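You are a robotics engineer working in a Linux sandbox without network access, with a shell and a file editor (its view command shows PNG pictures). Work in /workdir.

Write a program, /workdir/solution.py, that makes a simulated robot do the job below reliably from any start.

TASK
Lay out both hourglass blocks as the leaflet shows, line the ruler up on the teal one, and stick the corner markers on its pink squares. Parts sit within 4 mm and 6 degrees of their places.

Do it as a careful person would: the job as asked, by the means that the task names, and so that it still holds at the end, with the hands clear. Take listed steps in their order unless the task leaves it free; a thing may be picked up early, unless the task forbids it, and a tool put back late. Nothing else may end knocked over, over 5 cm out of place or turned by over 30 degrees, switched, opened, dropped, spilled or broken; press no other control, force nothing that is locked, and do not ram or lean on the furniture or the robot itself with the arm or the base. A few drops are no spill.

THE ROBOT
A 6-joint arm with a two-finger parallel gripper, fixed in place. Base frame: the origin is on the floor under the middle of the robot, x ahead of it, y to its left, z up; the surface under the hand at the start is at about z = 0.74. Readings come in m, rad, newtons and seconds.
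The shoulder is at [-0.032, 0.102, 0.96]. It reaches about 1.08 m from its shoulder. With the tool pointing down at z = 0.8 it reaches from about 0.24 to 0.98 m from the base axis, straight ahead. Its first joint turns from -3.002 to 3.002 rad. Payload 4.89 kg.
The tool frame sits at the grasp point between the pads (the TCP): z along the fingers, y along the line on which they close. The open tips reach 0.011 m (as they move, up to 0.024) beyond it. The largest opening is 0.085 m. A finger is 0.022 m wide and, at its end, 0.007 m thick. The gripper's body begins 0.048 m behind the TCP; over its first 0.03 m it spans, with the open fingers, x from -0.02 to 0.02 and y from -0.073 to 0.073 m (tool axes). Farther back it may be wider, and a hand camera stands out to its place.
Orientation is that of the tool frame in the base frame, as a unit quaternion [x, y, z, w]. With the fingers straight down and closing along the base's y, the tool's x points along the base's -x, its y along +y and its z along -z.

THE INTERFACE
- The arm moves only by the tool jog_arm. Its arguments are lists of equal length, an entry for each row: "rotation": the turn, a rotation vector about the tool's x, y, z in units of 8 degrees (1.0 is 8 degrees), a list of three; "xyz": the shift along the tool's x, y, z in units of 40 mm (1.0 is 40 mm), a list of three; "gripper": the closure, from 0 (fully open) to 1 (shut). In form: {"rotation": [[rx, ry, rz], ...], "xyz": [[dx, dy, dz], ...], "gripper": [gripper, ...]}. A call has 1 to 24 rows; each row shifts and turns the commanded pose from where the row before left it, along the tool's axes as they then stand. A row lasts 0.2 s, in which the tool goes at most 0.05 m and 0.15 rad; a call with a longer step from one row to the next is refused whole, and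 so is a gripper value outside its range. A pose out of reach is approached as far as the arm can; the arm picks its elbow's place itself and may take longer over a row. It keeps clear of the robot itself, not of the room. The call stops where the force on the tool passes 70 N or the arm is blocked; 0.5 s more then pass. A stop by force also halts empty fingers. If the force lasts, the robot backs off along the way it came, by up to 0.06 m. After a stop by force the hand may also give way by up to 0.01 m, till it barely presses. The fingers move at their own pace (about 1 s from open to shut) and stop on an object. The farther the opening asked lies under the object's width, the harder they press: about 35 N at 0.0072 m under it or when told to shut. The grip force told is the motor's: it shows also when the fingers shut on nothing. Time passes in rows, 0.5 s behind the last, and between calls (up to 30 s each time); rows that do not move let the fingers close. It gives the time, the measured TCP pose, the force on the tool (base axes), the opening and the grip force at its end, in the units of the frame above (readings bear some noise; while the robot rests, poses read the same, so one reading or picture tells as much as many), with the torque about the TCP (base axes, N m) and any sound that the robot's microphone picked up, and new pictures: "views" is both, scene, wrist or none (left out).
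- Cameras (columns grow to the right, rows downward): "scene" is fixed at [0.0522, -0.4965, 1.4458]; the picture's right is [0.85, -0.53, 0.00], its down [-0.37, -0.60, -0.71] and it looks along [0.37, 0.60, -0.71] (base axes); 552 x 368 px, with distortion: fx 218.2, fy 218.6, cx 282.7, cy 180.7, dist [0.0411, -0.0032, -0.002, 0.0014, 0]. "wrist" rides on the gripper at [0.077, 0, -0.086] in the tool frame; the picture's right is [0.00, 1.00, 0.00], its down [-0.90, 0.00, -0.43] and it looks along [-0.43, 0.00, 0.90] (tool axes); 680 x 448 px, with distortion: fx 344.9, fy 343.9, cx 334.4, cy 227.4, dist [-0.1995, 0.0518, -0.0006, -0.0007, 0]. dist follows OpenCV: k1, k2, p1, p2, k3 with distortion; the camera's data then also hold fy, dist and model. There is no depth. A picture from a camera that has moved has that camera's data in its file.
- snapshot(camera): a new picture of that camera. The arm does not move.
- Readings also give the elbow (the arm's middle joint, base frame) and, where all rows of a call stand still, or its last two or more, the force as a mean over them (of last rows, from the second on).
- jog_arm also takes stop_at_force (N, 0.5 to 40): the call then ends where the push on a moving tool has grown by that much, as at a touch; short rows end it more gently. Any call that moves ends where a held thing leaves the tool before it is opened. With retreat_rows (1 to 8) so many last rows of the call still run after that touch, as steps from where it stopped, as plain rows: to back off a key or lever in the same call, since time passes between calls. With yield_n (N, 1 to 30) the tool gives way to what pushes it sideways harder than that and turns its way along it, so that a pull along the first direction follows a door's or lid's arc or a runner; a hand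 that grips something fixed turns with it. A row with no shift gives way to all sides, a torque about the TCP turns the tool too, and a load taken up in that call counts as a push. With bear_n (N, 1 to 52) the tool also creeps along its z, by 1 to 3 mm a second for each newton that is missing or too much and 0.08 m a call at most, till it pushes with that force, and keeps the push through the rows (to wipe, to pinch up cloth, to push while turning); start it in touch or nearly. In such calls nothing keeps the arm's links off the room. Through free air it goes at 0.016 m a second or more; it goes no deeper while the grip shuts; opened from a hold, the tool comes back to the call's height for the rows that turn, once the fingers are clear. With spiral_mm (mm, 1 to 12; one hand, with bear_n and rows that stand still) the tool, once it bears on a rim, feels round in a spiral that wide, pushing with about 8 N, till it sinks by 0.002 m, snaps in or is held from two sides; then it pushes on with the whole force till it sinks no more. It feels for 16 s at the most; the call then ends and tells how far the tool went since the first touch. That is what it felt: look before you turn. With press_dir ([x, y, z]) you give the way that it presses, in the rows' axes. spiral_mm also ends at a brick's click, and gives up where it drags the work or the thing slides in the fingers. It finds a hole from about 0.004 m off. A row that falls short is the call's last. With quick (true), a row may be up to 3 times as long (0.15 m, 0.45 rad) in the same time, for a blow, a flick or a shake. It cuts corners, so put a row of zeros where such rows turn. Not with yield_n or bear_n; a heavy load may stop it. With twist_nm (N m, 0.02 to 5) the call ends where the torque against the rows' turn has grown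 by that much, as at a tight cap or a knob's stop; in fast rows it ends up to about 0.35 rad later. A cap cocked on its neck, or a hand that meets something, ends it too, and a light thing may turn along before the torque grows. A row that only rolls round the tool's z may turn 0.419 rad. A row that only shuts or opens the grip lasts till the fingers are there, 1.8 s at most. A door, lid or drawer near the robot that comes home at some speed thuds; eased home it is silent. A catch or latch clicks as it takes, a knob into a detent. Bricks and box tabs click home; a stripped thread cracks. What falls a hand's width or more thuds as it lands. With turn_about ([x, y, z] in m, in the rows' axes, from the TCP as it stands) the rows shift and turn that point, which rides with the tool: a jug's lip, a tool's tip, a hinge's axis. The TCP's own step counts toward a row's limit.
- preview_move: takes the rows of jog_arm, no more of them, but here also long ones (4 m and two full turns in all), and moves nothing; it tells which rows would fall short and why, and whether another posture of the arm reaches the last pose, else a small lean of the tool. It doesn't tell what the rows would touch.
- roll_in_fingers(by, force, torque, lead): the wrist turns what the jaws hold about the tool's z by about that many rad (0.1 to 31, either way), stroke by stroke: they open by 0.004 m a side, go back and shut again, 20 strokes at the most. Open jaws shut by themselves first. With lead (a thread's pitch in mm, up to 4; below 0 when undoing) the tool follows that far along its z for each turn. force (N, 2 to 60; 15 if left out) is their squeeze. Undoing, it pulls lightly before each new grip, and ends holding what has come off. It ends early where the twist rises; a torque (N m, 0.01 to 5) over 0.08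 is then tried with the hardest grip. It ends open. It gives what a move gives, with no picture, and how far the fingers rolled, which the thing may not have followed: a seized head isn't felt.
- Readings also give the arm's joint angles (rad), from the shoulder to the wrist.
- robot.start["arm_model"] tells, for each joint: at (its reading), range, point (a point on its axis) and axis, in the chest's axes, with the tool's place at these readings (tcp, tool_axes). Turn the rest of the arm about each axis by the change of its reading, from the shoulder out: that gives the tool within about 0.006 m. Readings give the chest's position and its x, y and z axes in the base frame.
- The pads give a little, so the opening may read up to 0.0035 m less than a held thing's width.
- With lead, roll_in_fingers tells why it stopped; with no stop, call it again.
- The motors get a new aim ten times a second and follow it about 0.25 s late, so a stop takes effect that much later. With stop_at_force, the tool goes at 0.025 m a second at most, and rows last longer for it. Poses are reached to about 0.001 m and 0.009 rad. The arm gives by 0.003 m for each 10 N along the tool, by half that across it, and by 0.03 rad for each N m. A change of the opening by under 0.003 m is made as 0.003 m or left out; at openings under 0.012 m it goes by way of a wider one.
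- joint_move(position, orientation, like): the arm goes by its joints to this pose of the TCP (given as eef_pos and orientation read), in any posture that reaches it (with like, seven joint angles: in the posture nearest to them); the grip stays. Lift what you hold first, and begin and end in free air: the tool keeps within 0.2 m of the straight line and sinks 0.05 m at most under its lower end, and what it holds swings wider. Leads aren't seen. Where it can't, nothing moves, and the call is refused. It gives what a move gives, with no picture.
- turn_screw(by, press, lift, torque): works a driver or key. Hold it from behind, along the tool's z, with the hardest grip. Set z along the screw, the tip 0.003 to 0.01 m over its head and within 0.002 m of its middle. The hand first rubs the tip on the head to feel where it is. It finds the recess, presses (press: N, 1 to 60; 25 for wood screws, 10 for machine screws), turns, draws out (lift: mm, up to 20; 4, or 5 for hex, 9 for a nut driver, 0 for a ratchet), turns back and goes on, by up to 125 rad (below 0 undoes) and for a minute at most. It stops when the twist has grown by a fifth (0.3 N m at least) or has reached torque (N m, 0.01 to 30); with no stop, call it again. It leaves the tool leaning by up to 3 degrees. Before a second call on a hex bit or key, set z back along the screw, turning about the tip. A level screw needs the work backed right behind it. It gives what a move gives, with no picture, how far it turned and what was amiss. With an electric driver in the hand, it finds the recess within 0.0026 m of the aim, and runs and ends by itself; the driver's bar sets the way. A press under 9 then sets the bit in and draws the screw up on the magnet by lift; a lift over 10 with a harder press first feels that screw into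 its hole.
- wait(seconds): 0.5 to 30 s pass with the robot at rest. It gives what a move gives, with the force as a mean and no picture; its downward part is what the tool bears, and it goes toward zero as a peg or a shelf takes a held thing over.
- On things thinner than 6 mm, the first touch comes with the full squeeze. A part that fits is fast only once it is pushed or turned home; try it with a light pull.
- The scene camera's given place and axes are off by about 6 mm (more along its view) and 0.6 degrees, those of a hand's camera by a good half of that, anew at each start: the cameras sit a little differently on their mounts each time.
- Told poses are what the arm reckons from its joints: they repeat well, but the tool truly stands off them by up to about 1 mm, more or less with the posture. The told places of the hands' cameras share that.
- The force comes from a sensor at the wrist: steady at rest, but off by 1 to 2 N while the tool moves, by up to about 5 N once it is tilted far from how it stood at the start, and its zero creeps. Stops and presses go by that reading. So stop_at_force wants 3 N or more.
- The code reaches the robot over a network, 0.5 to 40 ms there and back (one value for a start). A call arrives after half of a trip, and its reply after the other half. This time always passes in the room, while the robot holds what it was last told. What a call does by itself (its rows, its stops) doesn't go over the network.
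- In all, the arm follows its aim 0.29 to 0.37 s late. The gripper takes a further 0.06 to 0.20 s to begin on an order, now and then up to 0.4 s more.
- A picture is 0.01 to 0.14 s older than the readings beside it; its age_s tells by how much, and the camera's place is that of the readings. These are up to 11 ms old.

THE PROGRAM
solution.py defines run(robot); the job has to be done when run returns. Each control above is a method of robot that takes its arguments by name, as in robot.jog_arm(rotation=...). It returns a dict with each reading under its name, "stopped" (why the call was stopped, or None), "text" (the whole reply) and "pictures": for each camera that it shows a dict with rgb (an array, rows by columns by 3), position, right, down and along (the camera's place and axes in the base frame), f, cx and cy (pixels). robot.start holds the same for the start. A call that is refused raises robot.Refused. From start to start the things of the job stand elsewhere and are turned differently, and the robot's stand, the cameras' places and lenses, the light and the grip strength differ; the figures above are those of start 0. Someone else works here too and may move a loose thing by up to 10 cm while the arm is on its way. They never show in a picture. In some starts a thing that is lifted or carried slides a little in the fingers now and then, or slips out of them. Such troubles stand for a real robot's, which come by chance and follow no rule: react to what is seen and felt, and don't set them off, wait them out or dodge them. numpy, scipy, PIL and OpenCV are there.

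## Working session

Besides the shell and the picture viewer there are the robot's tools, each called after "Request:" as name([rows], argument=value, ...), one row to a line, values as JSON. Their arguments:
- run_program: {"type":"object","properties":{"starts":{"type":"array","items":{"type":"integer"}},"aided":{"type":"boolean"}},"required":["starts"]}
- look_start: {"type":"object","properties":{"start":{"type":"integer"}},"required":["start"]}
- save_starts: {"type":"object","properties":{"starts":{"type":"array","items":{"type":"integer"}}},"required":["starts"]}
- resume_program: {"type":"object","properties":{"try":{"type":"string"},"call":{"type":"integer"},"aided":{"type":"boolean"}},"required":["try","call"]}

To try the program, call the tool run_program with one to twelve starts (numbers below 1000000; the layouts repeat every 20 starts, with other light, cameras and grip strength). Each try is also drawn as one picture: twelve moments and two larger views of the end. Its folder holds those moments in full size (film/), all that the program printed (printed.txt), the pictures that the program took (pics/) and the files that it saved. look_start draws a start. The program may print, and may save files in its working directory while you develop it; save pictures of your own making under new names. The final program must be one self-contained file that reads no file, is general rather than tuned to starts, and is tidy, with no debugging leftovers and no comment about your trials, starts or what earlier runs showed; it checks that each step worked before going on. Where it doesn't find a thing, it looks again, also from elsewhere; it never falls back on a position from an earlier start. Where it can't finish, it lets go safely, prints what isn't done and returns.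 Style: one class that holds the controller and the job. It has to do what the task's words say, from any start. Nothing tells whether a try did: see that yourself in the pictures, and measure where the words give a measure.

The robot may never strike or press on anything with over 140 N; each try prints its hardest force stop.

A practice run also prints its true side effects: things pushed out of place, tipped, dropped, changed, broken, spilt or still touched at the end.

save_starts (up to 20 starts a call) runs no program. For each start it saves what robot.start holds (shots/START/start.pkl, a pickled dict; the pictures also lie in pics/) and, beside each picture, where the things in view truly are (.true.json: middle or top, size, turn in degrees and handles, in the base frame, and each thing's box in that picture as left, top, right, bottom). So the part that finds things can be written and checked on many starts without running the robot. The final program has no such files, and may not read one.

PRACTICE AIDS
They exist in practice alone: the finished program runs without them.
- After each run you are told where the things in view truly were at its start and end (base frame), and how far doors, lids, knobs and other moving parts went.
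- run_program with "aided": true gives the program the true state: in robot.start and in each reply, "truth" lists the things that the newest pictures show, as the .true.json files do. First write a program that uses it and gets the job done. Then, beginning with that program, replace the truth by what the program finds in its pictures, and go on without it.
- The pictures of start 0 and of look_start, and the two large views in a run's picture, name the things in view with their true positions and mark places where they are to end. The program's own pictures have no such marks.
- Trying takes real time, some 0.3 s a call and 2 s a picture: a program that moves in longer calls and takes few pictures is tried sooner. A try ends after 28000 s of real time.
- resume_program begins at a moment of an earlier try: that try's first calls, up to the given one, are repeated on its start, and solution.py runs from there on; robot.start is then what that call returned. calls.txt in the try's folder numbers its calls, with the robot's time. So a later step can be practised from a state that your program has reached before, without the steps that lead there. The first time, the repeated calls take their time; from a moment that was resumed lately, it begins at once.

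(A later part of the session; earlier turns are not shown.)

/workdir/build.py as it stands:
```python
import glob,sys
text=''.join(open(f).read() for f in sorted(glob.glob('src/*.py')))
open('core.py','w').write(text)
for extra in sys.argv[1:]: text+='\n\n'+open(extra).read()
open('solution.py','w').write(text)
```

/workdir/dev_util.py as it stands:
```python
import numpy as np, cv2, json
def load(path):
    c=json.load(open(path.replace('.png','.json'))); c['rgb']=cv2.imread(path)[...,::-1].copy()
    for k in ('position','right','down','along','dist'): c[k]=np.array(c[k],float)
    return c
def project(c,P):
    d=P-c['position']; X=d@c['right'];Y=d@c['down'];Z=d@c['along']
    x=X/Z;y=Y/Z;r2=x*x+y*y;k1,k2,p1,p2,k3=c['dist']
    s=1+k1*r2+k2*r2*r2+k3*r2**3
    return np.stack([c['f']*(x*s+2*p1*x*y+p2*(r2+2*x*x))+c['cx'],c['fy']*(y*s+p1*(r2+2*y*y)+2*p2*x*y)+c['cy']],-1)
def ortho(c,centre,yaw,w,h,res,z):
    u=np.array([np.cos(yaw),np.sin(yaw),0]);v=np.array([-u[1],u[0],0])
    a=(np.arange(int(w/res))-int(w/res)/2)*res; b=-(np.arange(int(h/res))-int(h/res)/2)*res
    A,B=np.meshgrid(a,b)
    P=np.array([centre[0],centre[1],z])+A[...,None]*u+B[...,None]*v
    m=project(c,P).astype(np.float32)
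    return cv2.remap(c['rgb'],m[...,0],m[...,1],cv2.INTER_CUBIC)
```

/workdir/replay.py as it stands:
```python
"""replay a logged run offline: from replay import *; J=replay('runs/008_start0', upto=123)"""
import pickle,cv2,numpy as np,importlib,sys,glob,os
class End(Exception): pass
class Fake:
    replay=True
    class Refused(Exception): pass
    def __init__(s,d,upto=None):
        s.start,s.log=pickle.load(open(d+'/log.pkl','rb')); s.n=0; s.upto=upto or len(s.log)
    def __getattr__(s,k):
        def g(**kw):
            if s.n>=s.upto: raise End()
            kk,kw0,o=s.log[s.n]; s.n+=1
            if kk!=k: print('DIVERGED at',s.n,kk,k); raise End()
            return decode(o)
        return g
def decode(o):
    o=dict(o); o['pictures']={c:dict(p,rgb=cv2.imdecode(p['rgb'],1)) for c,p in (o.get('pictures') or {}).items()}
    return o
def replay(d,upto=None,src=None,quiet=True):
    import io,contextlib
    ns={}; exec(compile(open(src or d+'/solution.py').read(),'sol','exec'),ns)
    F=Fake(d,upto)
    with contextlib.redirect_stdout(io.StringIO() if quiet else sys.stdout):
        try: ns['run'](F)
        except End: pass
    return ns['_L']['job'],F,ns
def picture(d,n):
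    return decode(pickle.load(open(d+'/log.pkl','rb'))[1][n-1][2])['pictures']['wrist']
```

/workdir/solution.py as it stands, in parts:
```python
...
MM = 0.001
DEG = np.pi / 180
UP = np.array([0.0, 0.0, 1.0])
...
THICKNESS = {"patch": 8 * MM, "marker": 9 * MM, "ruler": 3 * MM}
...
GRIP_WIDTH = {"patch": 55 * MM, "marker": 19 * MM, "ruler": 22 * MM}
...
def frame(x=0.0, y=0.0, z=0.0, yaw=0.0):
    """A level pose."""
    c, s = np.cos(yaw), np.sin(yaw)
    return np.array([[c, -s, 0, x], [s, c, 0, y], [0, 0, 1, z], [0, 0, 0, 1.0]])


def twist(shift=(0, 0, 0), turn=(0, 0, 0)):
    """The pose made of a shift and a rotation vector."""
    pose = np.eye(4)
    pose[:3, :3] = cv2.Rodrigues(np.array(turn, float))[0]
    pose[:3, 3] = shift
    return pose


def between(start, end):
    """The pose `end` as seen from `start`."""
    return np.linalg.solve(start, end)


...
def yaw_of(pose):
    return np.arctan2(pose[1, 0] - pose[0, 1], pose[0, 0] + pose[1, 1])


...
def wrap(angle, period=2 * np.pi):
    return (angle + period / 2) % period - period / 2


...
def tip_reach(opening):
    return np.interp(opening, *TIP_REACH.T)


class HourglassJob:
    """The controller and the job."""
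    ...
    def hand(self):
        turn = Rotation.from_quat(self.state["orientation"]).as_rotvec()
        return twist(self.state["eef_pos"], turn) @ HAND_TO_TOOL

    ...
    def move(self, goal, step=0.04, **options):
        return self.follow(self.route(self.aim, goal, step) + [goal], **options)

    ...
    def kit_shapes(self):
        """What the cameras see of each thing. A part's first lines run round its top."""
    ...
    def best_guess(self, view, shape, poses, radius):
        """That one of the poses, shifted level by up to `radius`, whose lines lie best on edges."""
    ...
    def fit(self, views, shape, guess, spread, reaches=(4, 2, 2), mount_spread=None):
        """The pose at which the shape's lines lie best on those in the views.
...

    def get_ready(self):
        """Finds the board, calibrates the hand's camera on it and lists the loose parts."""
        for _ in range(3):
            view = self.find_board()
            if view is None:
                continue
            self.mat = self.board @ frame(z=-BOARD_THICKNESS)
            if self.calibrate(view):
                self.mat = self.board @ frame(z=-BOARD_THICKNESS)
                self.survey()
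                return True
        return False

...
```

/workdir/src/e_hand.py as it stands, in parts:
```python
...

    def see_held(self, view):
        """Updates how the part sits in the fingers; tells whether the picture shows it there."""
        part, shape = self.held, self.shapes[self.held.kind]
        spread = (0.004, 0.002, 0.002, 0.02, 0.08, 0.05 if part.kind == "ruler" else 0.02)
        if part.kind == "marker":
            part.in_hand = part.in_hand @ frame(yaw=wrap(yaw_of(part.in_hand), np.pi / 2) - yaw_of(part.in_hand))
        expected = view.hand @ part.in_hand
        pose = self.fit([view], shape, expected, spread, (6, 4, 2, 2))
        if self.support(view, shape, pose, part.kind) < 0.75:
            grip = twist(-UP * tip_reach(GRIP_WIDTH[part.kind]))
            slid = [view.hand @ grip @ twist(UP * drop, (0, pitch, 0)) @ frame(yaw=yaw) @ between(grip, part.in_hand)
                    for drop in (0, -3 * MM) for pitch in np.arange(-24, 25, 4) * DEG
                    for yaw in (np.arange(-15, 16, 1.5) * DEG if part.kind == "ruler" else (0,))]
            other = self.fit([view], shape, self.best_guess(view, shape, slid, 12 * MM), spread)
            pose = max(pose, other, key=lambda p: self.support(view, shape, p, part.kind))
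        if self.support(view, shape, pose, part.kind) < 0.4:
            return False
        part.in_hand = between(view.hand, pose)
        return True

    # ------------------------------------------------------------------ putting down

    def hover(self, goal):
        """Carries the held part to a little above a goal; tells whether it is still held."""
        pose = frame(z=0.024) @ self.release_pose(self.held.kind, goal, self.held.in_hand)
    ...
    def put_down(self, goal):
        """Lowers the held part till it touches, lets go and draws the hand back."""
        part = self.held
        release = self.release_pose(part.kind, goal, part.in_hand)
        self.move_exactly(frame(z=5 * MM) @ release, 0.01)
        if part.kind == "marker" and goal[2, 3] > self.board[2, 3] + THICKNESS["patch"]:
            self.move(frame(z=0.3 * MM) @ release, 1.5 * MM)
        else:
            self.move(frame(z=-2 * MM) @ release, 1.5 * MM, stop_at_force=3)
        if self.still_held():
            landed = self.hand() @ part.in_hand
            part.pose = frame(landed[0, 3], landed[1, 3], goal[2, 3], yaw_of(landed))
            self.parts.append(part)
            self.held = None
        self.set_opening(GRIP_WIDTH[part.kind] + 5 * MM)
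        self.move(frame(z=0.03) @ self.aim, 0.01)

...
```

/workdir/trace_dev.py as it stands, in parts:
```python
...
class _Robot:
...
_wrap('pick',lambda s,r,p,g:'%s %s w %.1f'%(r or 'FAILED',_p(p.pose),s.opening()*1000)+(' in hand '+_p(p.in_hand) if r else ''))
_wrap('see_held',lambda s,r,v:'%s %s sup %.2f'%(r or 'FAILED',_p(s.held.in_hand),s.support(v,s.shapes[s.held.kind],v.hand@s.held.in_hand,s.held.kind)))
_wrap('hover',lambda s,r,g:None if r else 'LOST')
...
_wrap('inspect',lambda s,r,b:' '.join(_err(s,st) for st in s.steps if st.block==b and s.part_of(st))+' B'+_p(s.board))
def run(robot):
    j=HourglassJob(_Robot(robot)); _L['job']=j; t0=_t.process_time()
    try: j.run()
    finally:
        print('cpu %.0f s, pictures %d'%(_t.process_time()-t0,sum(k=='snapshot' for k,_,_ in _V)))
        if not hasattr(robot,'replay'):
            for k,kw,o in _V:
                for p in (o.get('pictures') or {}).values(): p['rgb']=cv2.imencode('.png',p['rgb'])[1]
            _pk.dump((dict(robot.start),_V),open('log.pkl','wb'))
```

View /workdir/tmp/a.png

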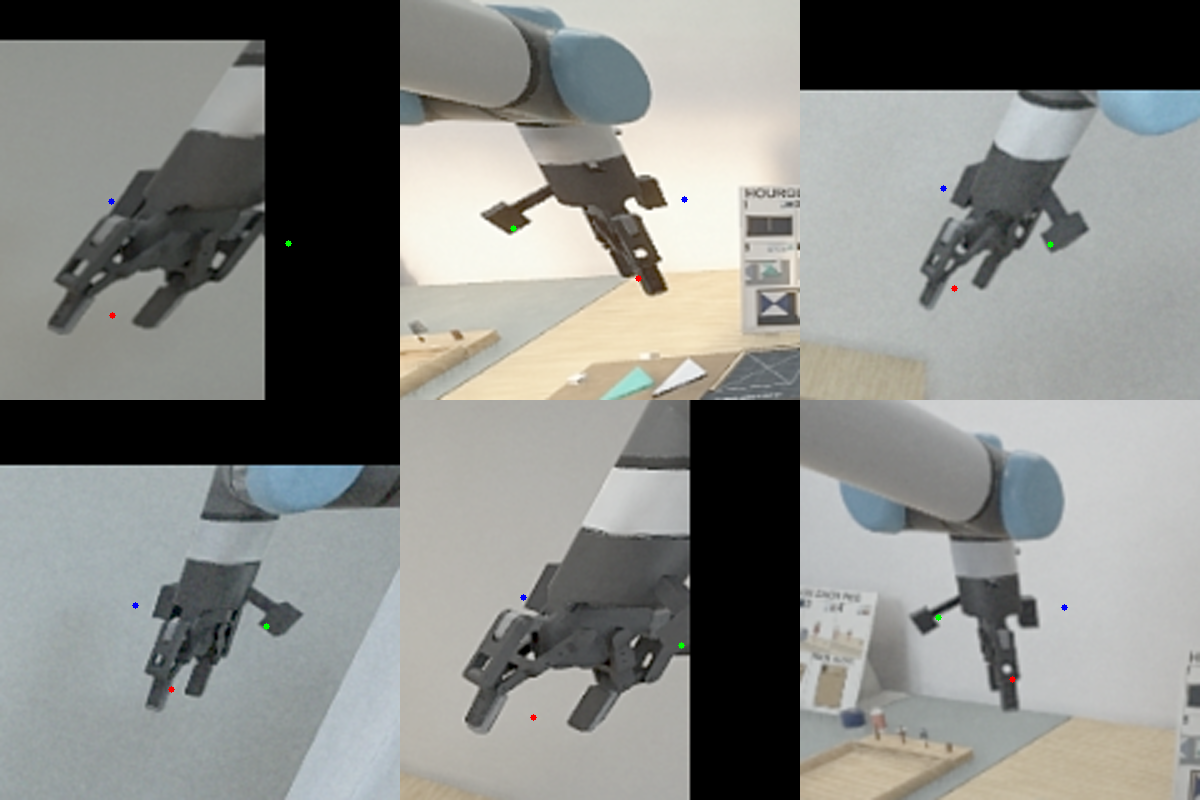

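```bash
cd /workdir; ls -la runs/008_start0 runs/007_start0 | head -30; ls runs/008_start0/pics | head -8; ls runs/008_start0/pics | wc -l; tail -3 runs/008_start0/printed.txt; ls -la runs/005_start101
```

```text
runs/007_start0:
total 15628
drwxr-xr-x  4 agent agent     4096 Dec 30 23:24 .
drwxr-xr-x 18 agent agent     4096 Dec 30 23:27 ..
-rw-r--r--  1 agent agent     3847 Jan  1  1970 calls.txt
drwxr-xr-x  2 agent agent     4096 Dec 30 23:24 film
-rw-r--r--  1 agent agent  1389693 Jan  1  1970 film.png
drwxr-xr-x  2 agent agent     4096 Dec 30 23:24 pics
-rw-r--r--  1 agent agent     3430 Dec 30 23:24 printed.txt
-rw-r--r--  1 agent agent    65112 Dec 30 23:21 solution.py
-rw-r--r--  1 agent agent 14520043 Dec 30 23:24 views.pkl

runs/008_start0:
total 1456
drwxr-xr-x  4 agent agent    4096 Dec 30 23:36 .
drwxr-xr-x 18 agent agent    4096 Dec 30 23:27 ..
-rw-r--r--  1 agent agent   10902 Jan  1  1970 calls.txt
drwxr-xr-x  2 agent agent    4096 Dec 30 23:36 film
-rw-r--r--  1 agent agent 1376363 Jan  1  1970 film.png
drwxr-xr-x  2 agent agent   12288 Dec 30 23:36 pics
-rw-r--r--  1 agent agent    8174 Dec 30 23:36 printed.txt
-rw-r--r--  1 agent agent   65199 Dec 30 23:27 solution.py
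000_scene.json
000_scene.png
000_wrist.json
000_wrist.png
003_wrist.json
003_wrist.png
006_wrist.json
006_wrist.png
202
 717 #530 inspect 4:-0.5,0.8,0.1 5:-0.4,-0.5,0.1 6:-0.7,0.1,0.3 7:-0.1,0.2,0.2 8:0.6,0.9,-0.2 9:0.7,9.7,-4.3 B(573.5 322.8 760.0 y-45.3 t0.0)
Not done: corner marker 1, corner marker 2, corner marker 3.
cpu 38 s, pictures 99
total 11500
drwxr-xr-x  4 agent agent     4096 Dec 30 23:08 .
drwxr-xr-x 18 agent agent     4096 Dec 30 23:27 ..
-rw-r--r--  1 agent agent      390 Jan  1  1970 calls.txt
drwxr-xr-x  2 agent agent     4096 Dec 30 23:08 film
-rw-r--r--  1 agent agent  1021552 Jan  1  1970 film.png
drwxr-xr-x  2 agent agent     4096 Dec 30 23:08 pics
-rw-r--r--  1 agent agent 10727137 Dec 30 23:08 pics.pkl
-rw-r--r--  1 agent agent        0 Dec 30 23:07 printed.txt
-rw-r--r--  1 agent agent     2713 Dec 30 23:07 solution.py
```

```bash
cd /workdir; python3 - <<'E'
s=open('trace_dev.py').read()
s=s.replace("p['rgb']=cv2.imencode('.png',p['rgb'])[1]","p['rgb']=None")
open('trace_dev.py','w').write(s)
s=open('replay.py').read()
s=s.replace("s.n=0;","s.n=0; s.d=d;").replace("return decode(o)\n","return decode(o,s.d,s.n)\n")
s=s[:s.index("def decode")]+'''def decode(o,d,n):
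    o=dict(o); o['pictures']={c:dict(p,rgb=cv2.imread('%s/pics/%03d_%s.png'%(d,n,c))[...,::-1].copy()) for c,p in (o.get('pictures') or {}).items()}
    return o
'''+s[s.index("def replay"):s.index("def picture")]+'''def montage(d,ns,out='tmp/a.png',cols=2,crop=None,scale=1):
    I=[cv2.imread('%s/pics/%03d_wrist.png'%(d,n)) for n in ns]
    if crop: I=[i[crop[1]:crop[3],crop[0]:crop[2]] for i in I]
    I=[cv2.resize(i,None,fx=scale,fy=scale,interpolation=cv2.INTER_CUBIC) for i in I]
    for i,n in zip(I,ns): cv2.putText(i,str(n),(4,16),0,0.6,(0,255,255),1)
    while len(I)%cols: I.append(I[0]*0)
    cv2.imwrite(out,np.vstack([np.hstack(I[i:i+cols]) for i in range(0,len(I),cols)]))
'''
open('replay.py','w').write(s)
import pickle,cv2,numpy as np
V=pickle.load(open('/workdir/runs/007_start0/views.pkl','rb'))
n,_,p,_,_=V[5]; print(n,np.abs(cv2.imdecode(p['wrist']['rgb'],1).astype(int)-cv2.imread('runs/007_start0/pics/%03d_wrist.png'%n)[...,::-1]).max())
from replay import *
montage('runs/008_start0',(278,281,300,309,321,352))
E
```

```text
[ WARN:0@0.031] global loadsave.cpp:275 findDecoder imread_('runs/007_start0/pics/013_wrist.png'): can't open/read file: check file path/integrity
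Traceback (most recent call last):
  File "<stdin>", line 20, in <module>
TypeError: 'NoneType' object is not subscriptable
```

View /workdir/tmp/a.png

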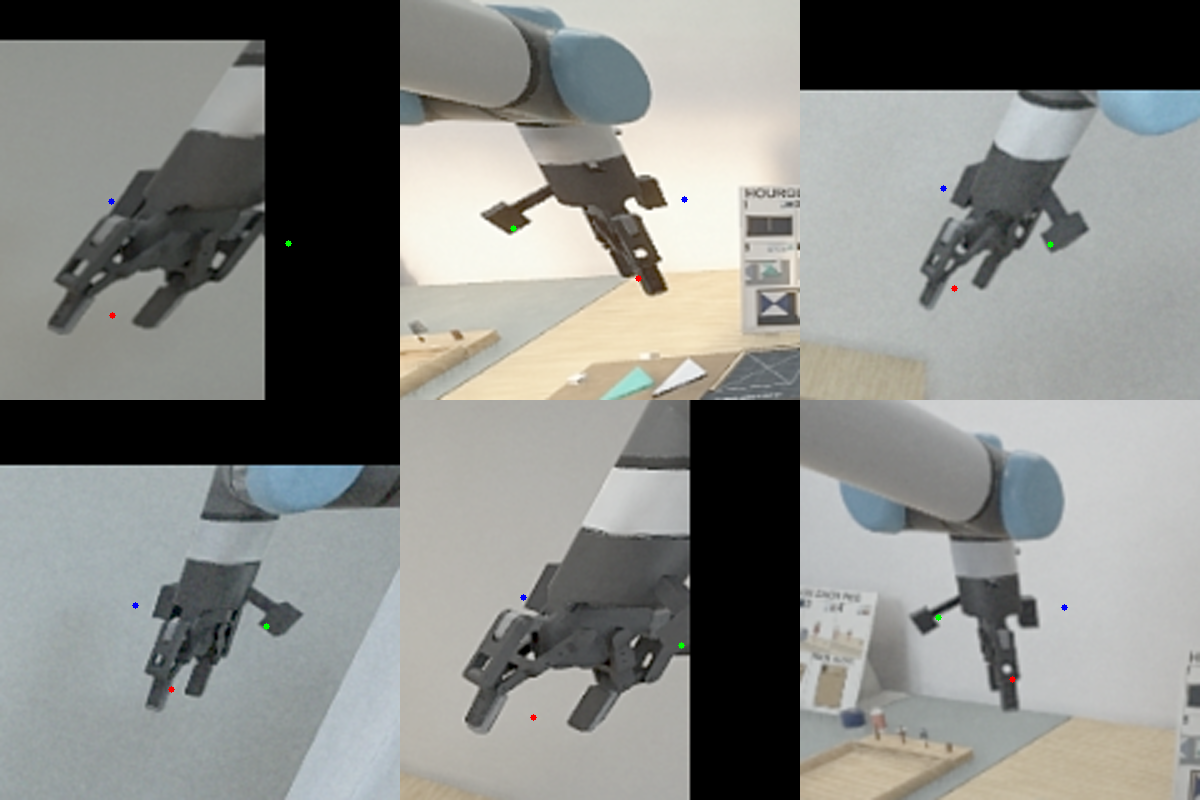

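```bash
cd /workdir; rm tmp/a.png; ls runs/007_start0/pics/*.png | xargs -n1 basename | cut -c1-3 | tr '\n' ' '; echo; grep snapshot runs/007_start0/calls.txt | cut -d' ' -f1 | tr '\n' ' '; echo; ls runs/008_start0/pics/*.png | xargs -n1 basename | cut -c1-3 | tr '\n' ' '; echo; grep snapshot runs/008_start0/calls.txt | cut -d' ' -f1 | tr '\n' ' '
```

```text
000 000 003 006 008 011 014 016 020 023 027 031 035 046 056 067 071 074 083 095 104 108 111 122 134 142 151 158 165 171 178 185 191 198 204 211 218 224 
3 5 7 9 11 13 16 19 22 25 28 37 46 55 58 61 68 78 86 89 92 101 111 118 126 132 138 144 150 156 162 168 174 180 186 192 
000 000 003 006 008 011 014 016 020 023 027 031 035 046 056 066 069 072 081 090 100 104 107 116 125 135 139 142 150 161 172 175 178 190 198 207 210 214 225 234 244 247 251 260 268 278 281 284 293 303 313 316 320 323 326 329 332 340 349 353 356 362 371 374 382 392 395 398 401 407 416 419 425 434 437 440 446 455 458 464 471 474 477 481 484 487 490 496 506 509 515 523 527 533 543 546 553 561 564 570 581 
3 5 7 9 11 13 16 19 22 25 28 37 46 54 57 60 67 74 83 86 89 96 104 113 116 119 126 136 145 148 151 161 169 177 180 183 193 202 211 214 217 225 233 242 245 248 256 266 275 278 281 284 287 290 293 300 309 312 315 321 329 332 340 349 352 355 358 364 372 375 381 389 392 395 401 409 412 418 425 428 431 434 437 440 443 449 458 461 467 475 478 484 494 497 503 511 514 520 530 
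```

```bash
cd /workdir; python3 - <<'E'
s=open('replay.py').read()
s=s.replace("def decode(o,d,n):","""def path(d,n):
    calls=[int(l.split()[0]) for l in open(d+'/calls.txt') if 'snapshot' in l]
    files=sorted((f for f in glob.glob(d+'/pics/*_wrist.png') if '/000_' not in f),key=lambda f:int(os.path.basename(f).split('_')[0]))
    return files[calls.index(n)]
def decode(o,d,n):""")
s=s.replace("cv2.imread('%s/pics/%03d_%s.png'%(d,n,c))","cv2.imread(path(d,n))").replace("cv2.imread('%s/pics/%03d_wrist.png'%(d,n))","cv2.imread(path(d,n))")
open('replay.py','w').write(s)
import pickle,cv2,numpy as np
from replay import *
V=pickle.load(open('/workdir/runs/007_start0/views.pkl','rb'))
n,_,p,_,_=V[5]; print(n,np.abs(cv2.imdecode(p['wrist']['rgb'],1).astype(int)-cv2.imread(path('runs/007_start0',n))[...,::-1]).max())
montage('runs/008_start0',(278,281,300,309,321,352))
E
```

```text
13 0
```

View /workdir/tmp/a.png

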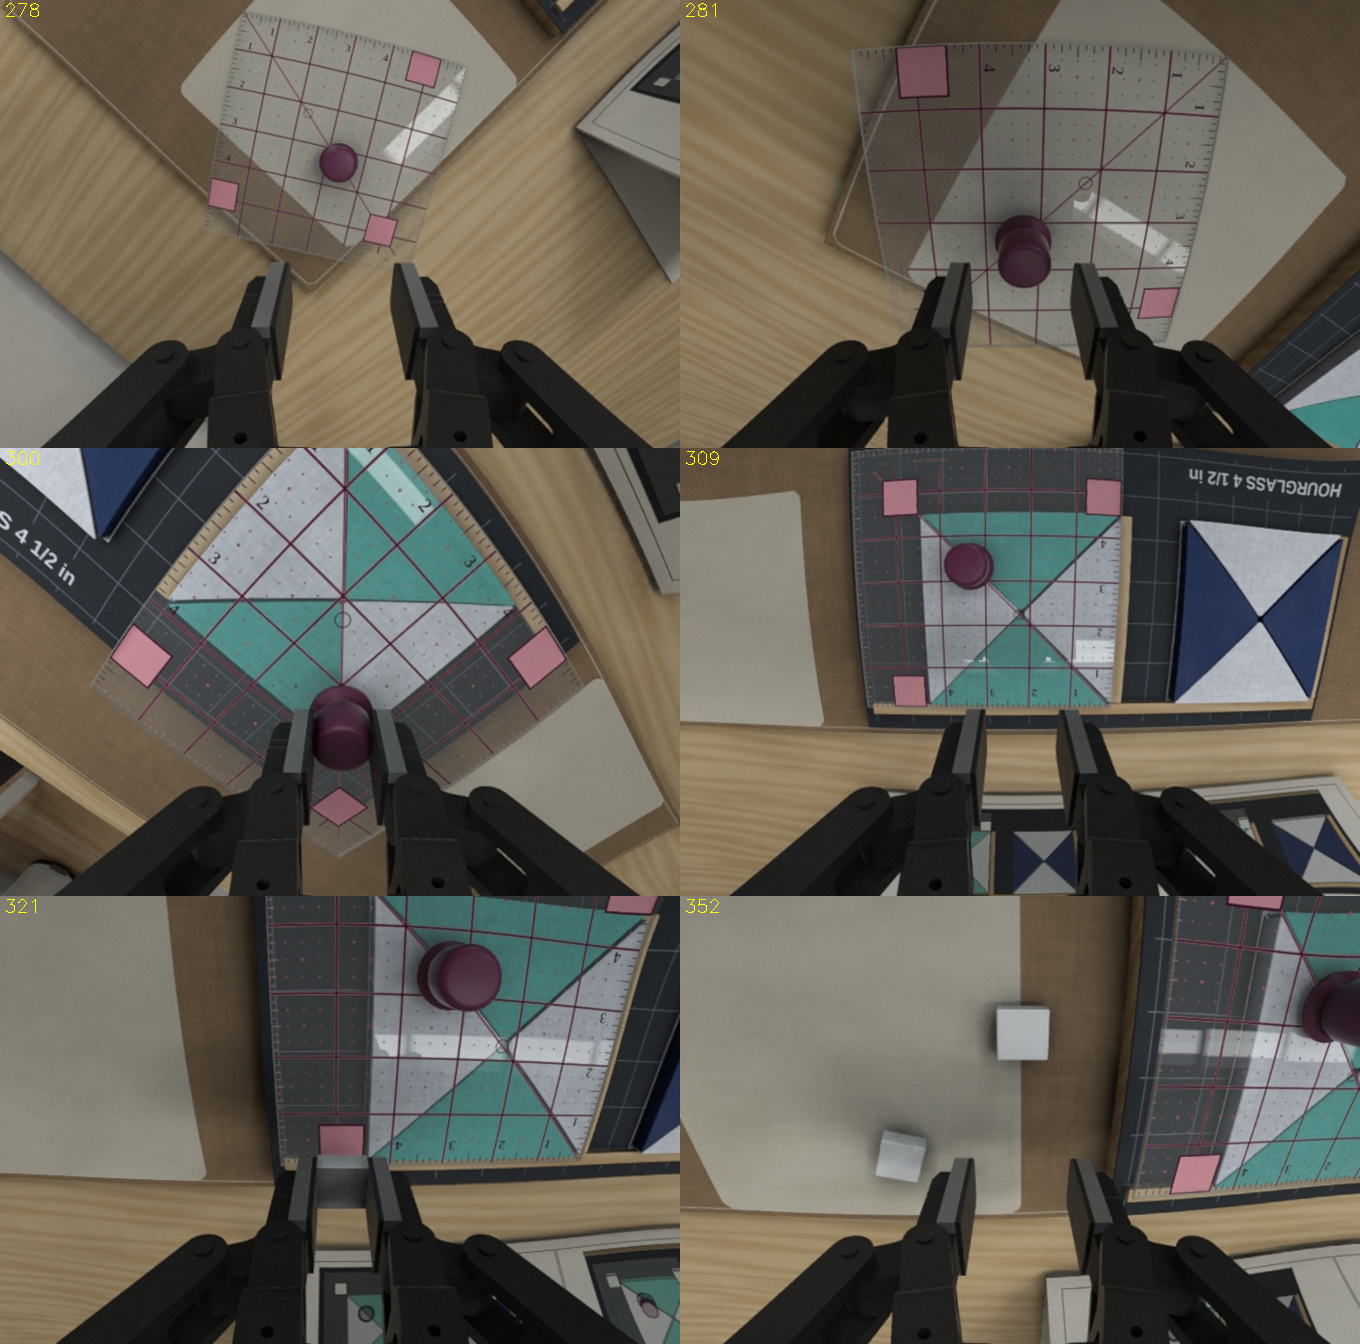

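```bash
cd /workdir; ls -t tmp | head -50; cat exp1.py | head -60
```

```text
a.png
a118.png
a111.png
ruler0.pkl
mount0.pkl
b.png
m_scene1.png
m_scene0.png
m_wrist1.png
m_wrist0.png
import pickle
np.set_printoptions(suppress=True,precision=1,linewidth=170)
BS=(0.01,0.01,0.01,0.002,0.002,0.05)
class X(HourglassJob):
    def look(s):
        r=s.robot.snapshot(camera='wrist'); s.truth=r['truth']; return s.view_of(r['pictures']['wrist'])
    def say(s,t):
        e=between(s.aim,s.hand()); print(t,'| %.1f'%s.state['time'],s.state['stopped'],'err',e[:3,3]*1000,'F',s.state['ft_force'],'w',s.opening(),s.state['finger_force'],'z %.4f'%s.hand()[2,3])
    def pr(s,t,p): print(t,p[:3,3]*1000,turn_of(between(levelled(p),p))[:2]/DEG,'yaw %.1f'%(yaw_of(p)/DEG))
    def board_now(s,v,bodies=()):
        v=s.behind(v,bodies)
        b=s.fit([v],s.shapes['board'],s.B,(0.01,0.01,0,0,0,0.05),(6,4,2,2))
        if s.support(v,s.shapes['board'],b)<0.6:
            print('board moved')
            t=[t for t in s.truth if 'layout' in t['name']][0]
            b=s.fit([v],s.shapes['board'],frame(*t['centre'][:2],s.B[2,3],t['yaw']*DEG),(0.01,0.01,0,0,0,0.05),(6,4,2,2))
        s.pr('  board d (sup %.2f)'%s.support(v,s.shapes['board'],b),between(s.B,b)); s.B=b
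    def calib(s):
        T=s.robot.start['truth']; b=[t for t in T if 'layout' in t['name']][0]; B=frame(*b['centre'][:2],0.76,b['yaw']*DEG); y=yaw_of(B)+np.pi/2
        V=[]
        for dy,p,r,d in [(0,0,0,0.36),(0,-15,0,0.26),(0,10,20,0.24),(80,10,0,0.24),(-80,10,0,0.24),(0,10,-20,0.24)]:
            s.travel(s.looking_at(B[:3,3],y+dy*DEG,d,p*DEG,r*DEG),1.08 if not V else 0.85); V.append(s.look())
        s.B=levelled(s.fit(V,s.shapes['board'],B,BS,(16,10,6,4,2,2),(0.004,)*3+(0.01,)*3)); s.pr('board',s.B); s.pr('mount',s.mount)
    def pick(s,name,k,kind,width,tip,off=(0,0),dyaw=0,prefer=None):
        t=[t for t in s.robot.start['truth'] if name in t['name']][k]
        for _ in range(3):
            P=frame(*t['centre'][:2],t['foot_top_z'][0],t['yaw']*DEG)
            s.asked_opening=width+0.018
            s.travel(s.looking_at(P[:3,3],s.arm_heading(P[:3,3]),0.2,10*DEG),0.86); va=s.look()
            t=min([q for q in s.truth if name in q['name']],key=lambda q:np.linalg.norm(np.subtract(q['centre'],t['centre'])))
            P=frame(*t['centre'][:2],t['foot_top_z'][0],t['yaw']*DEG)
            P=s.fit([va],s.shapes[kind],P,(0.005,0.005,0.002,0.05,0.05,0.1),(6,4,2,2)); s.pr('A',P)
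            n=4 if kind=='marker' else 2
            a=min([dyaw+i*2*np.pi/n for i in range(n)],key=lambda a:abs(s.wrist_turn(P@frame(yaw=a)))) if prefer is None else prefer
            G=levelled(P)@frame(*off,tip+tip_reach(width),a)
            s.travel(frame(z=0.02)@G,0.84); vb=s.look(); sup=s.support(vb,s.shapes[kind],s.fit([vb],s.shapes[kind],P,(0.002,0.002,0.001,0.02,0.02,0.02)))
            print('support B',sup)
            if sup>0.6: break
        P=s.fit([va,vb],s.shapes[kind],P,(0.005,0.005,0.005,0.1,0.1,0.1)); s.pr('AB',P)
        G=levelled(P)@frame(*off,tip+tip_reach(width),a)
        s.move(G,0.004,stop_at_force=6); s.say('down')
        s.set_opening(width-0.005); s.say('closed'); s.follow([s.aim]*2); s.say('closed')
        I0=between(s.hand(),P)
        s.move(frame(z=0.04)@s.aim,0.015); s.say('lifted'); v=s.look()
        I=between(s.hand(),s.fit([v],s.shapes[kind],s.hand()@I0,(0.005,0.005,0.003,0.05,0.1,0.05),(8,4,2,2))); s.pr('in hand exp',I0); s.pr('in hand',I)
        return I
    def slot(s,b,k): return frame(*BLOCK_CENTRES[b],0,k*np.pi/2)@frame(y=PATCH_FROM_CENTRE)
    def inspect(s,b,guesses):
        c=transform(s.B,[*BLOCK_CENTRES[b],0])
        s.asked_opening=0
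        s.travel(s.looking_at(c,yaw_of(s.B)+np.pi/2,0.19,12*DEG),0.83); v=s.look()
        s.board_now(v,[transform(s.B,at_height(square(0.065,*c_),0,0.008)) for c_ in BLOCK_CENTRES[:b+1]])
        out=[]
        for (k,g) in guesses:
            p=s.best_guess(v,s.shapes['patch'],[s.B@g@frame(yaw=a*DEG) for a in range(-12,13,2)],0.015)
            p=s.fit([v],s.shapes['patch'],p,(0.005,0.005,0,0,0,0.1)); e=between(s.B@frame(*s.slot(b,k)[:2,3]),p)
            print('  slot',k,'off',e[:2,3]*1000,'yaw %.1f'%(wrap(yaw_of(between(s.B@s.slot(b,k),p)))/DEG),'sup %.2f'%s.support(v,s.shapes['patch'],p,3)); out.append((k,between(s.B,p)))
        return out
    def place(s,I,goal,kind,width,lift=0.0005):
        s.travel(frame(z=0.025)@s.B@goal@np.linalg.inv(I),0.83); v=s.look()
```

```bash
cd /workdir; ls start0/pics shots/0/pics pics | head -40; python3 - <<'E'
import sys; sys.path.insert(0,'.')
from dev_util import *
import glob
# rectify the leaflet from the start's wrist pictures, where it is in view
best=[]
for s in range(20):
    try: T=json.load(open(f'shots/{s}/pics/000_wrist.true.json'))['things']
    except Exception as e: continue
    for t in T:
        if 'leaflet' in t['name']: print(s,t.get('box'),end='; ')
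E
```

```text
pics:

shots/0/pics:
000_scene.json
000_scene.png
000_scene.true.json
000_wrist.json
000_wrist.png
000_wrist.true.json

start0/pics:
000_scene.json
000_scene.png
000_wrist.json
000_wrist.png
0 [228, 269, 587, 476]; 1 [249, 135, 684, 474]; 7 [307, 272, 685, 479]; 12 [362, 121, 684, 479]; 
```

```bash
cd /workdir; python3 - <<'E'
s=open('src/e_hand.py').read()
old=s[s.index("    def see_held("):s.index("    # ------------------------------------------------------------------ putting down")]
new='''    def see_held(self, view):
        """Updates how the part sits in the fingers; tells whether the picture shows it there."""
        part, shape = self.held, self.shapes[self.held.kind]

        def support(pose):
            return self.support(view, shape, pose, "patch" if part.kind == "patch" else None)

        spread = (0.004, 0.002, 0.002, 0.02, 0.08, 0.05 if part.kind == "ruler" else 0.02)
        if part.kind == "marker":
            spread = (0.002, 0, 0.0005, 0, 0.01, 0)
            part.in_hand = part.in_hand @ frame(yaw=wrap(yaw_of(part.in_hand), np.pi / 2) - yaw_of(part.in_hand))
        pose = self.fit([view], shape, view.hand @ part.in_hand, spread, (6, 4, 2, 2))
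        if support(pose) < 0.75 and part.kind != "marker":
            grip = twist(-UP * tip_reach(GRIP_WIDTH[part.kind]))
            slid = [view.hand @ grip @ twist(UP * drop, (0, pitch, 0)) @ frame(yaw=yaw) @ between(grip, part.in_hand)
                    for drop in (0, -3 * MM) for pitch in np.arange(-24, 25, 4) * DEG
                    for yaw in (np.arange(-15, 16, 1.5) * DEG if part.kind == "ruler" else (0,))]
            pose = max(pose, self.fit([view], shape, self.best_guess(view, shape, slid, 12 * MM), spread), key=support)
        if support(pose) < 0.4:
            return False
        part.in_hand = between(view.hand, pose)
        return True

'''
s=s.replace(old,new)
s=s.replace('''        if part.kind == "marker" and goal[2, 3] > self.board[2, 3] + THICKNESS["patch"]:
            self.move(frame(z=0.3 * MM) @ release, 1.5 * MM)
        else:
            self.move(frame(z=-2 * MM) @ release, 1.5 * MM, stop_at_force=3)
''','''        self.move(frame(z=-2 * MM) @ release, 1.5 * MM, stop_at_force=3)
''')
open('src/e_hand.py','w').write(s)
s=open('trace_dev.py').read()
s=s.replace("v.hand@s.held.in_hand,s.held.kind)","v.hand@s.held.in_hand,'patch' if s.held.kind=='patch' else None)")
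s=s.replace("""def run(robot):
    j=HourglassJob(_Robot(robot)); _L['job']=j; t0=_t.process_time()
    try: j.run()
""","""_STATE=None
def _main(j): j.run()
def run(robot):
    if _STATE:
        import base64,zlib
        j=HourglassJob.__new__(HourglassJob); d=_pk.loads(zlib.decompress(base64.b64decode(_STATE))); _L['n']=d.pop('n'); vars(j).update(d); j.robot=_Robot(robot); j.shapes=j.kit_shapes(); j.get_ready=lambda:True
    else: j=HourglassJob(_Robot(robot))
    _L['job']=j; t0=_t.process_time()
    try: _main(j)
""")
open('trace_dev.py','w').write(s)
E
cat > mkresume.py <<'E'
"""mkresume.py RUN CALL [extra]: builds solution.py to go on from the job's state after that call"""
import sys,pickle,base64,zlib,subprocess
from replay import *
J,F,ns=replay(sys.argv[1],int(sys.argv[2]))
d={k:v for k,v in vars(J).items() if k not in('robot','shapes','get_ready')}; d['state']={k:v for k,v in d['state'].items() if k!='pictures'}; d['n']=F.n
open('tmp/state.py','w').write('_STATE=%r\n'%base64.b64encode(zlib.compress(pickle.dumps(d))).decode())
subprocess.run(['python3','build.py','trace_dev.py','tmp/state.py']+sys.argv[3:])
E
python3 build.py trace_dev.py
```

```text
(no output)
```

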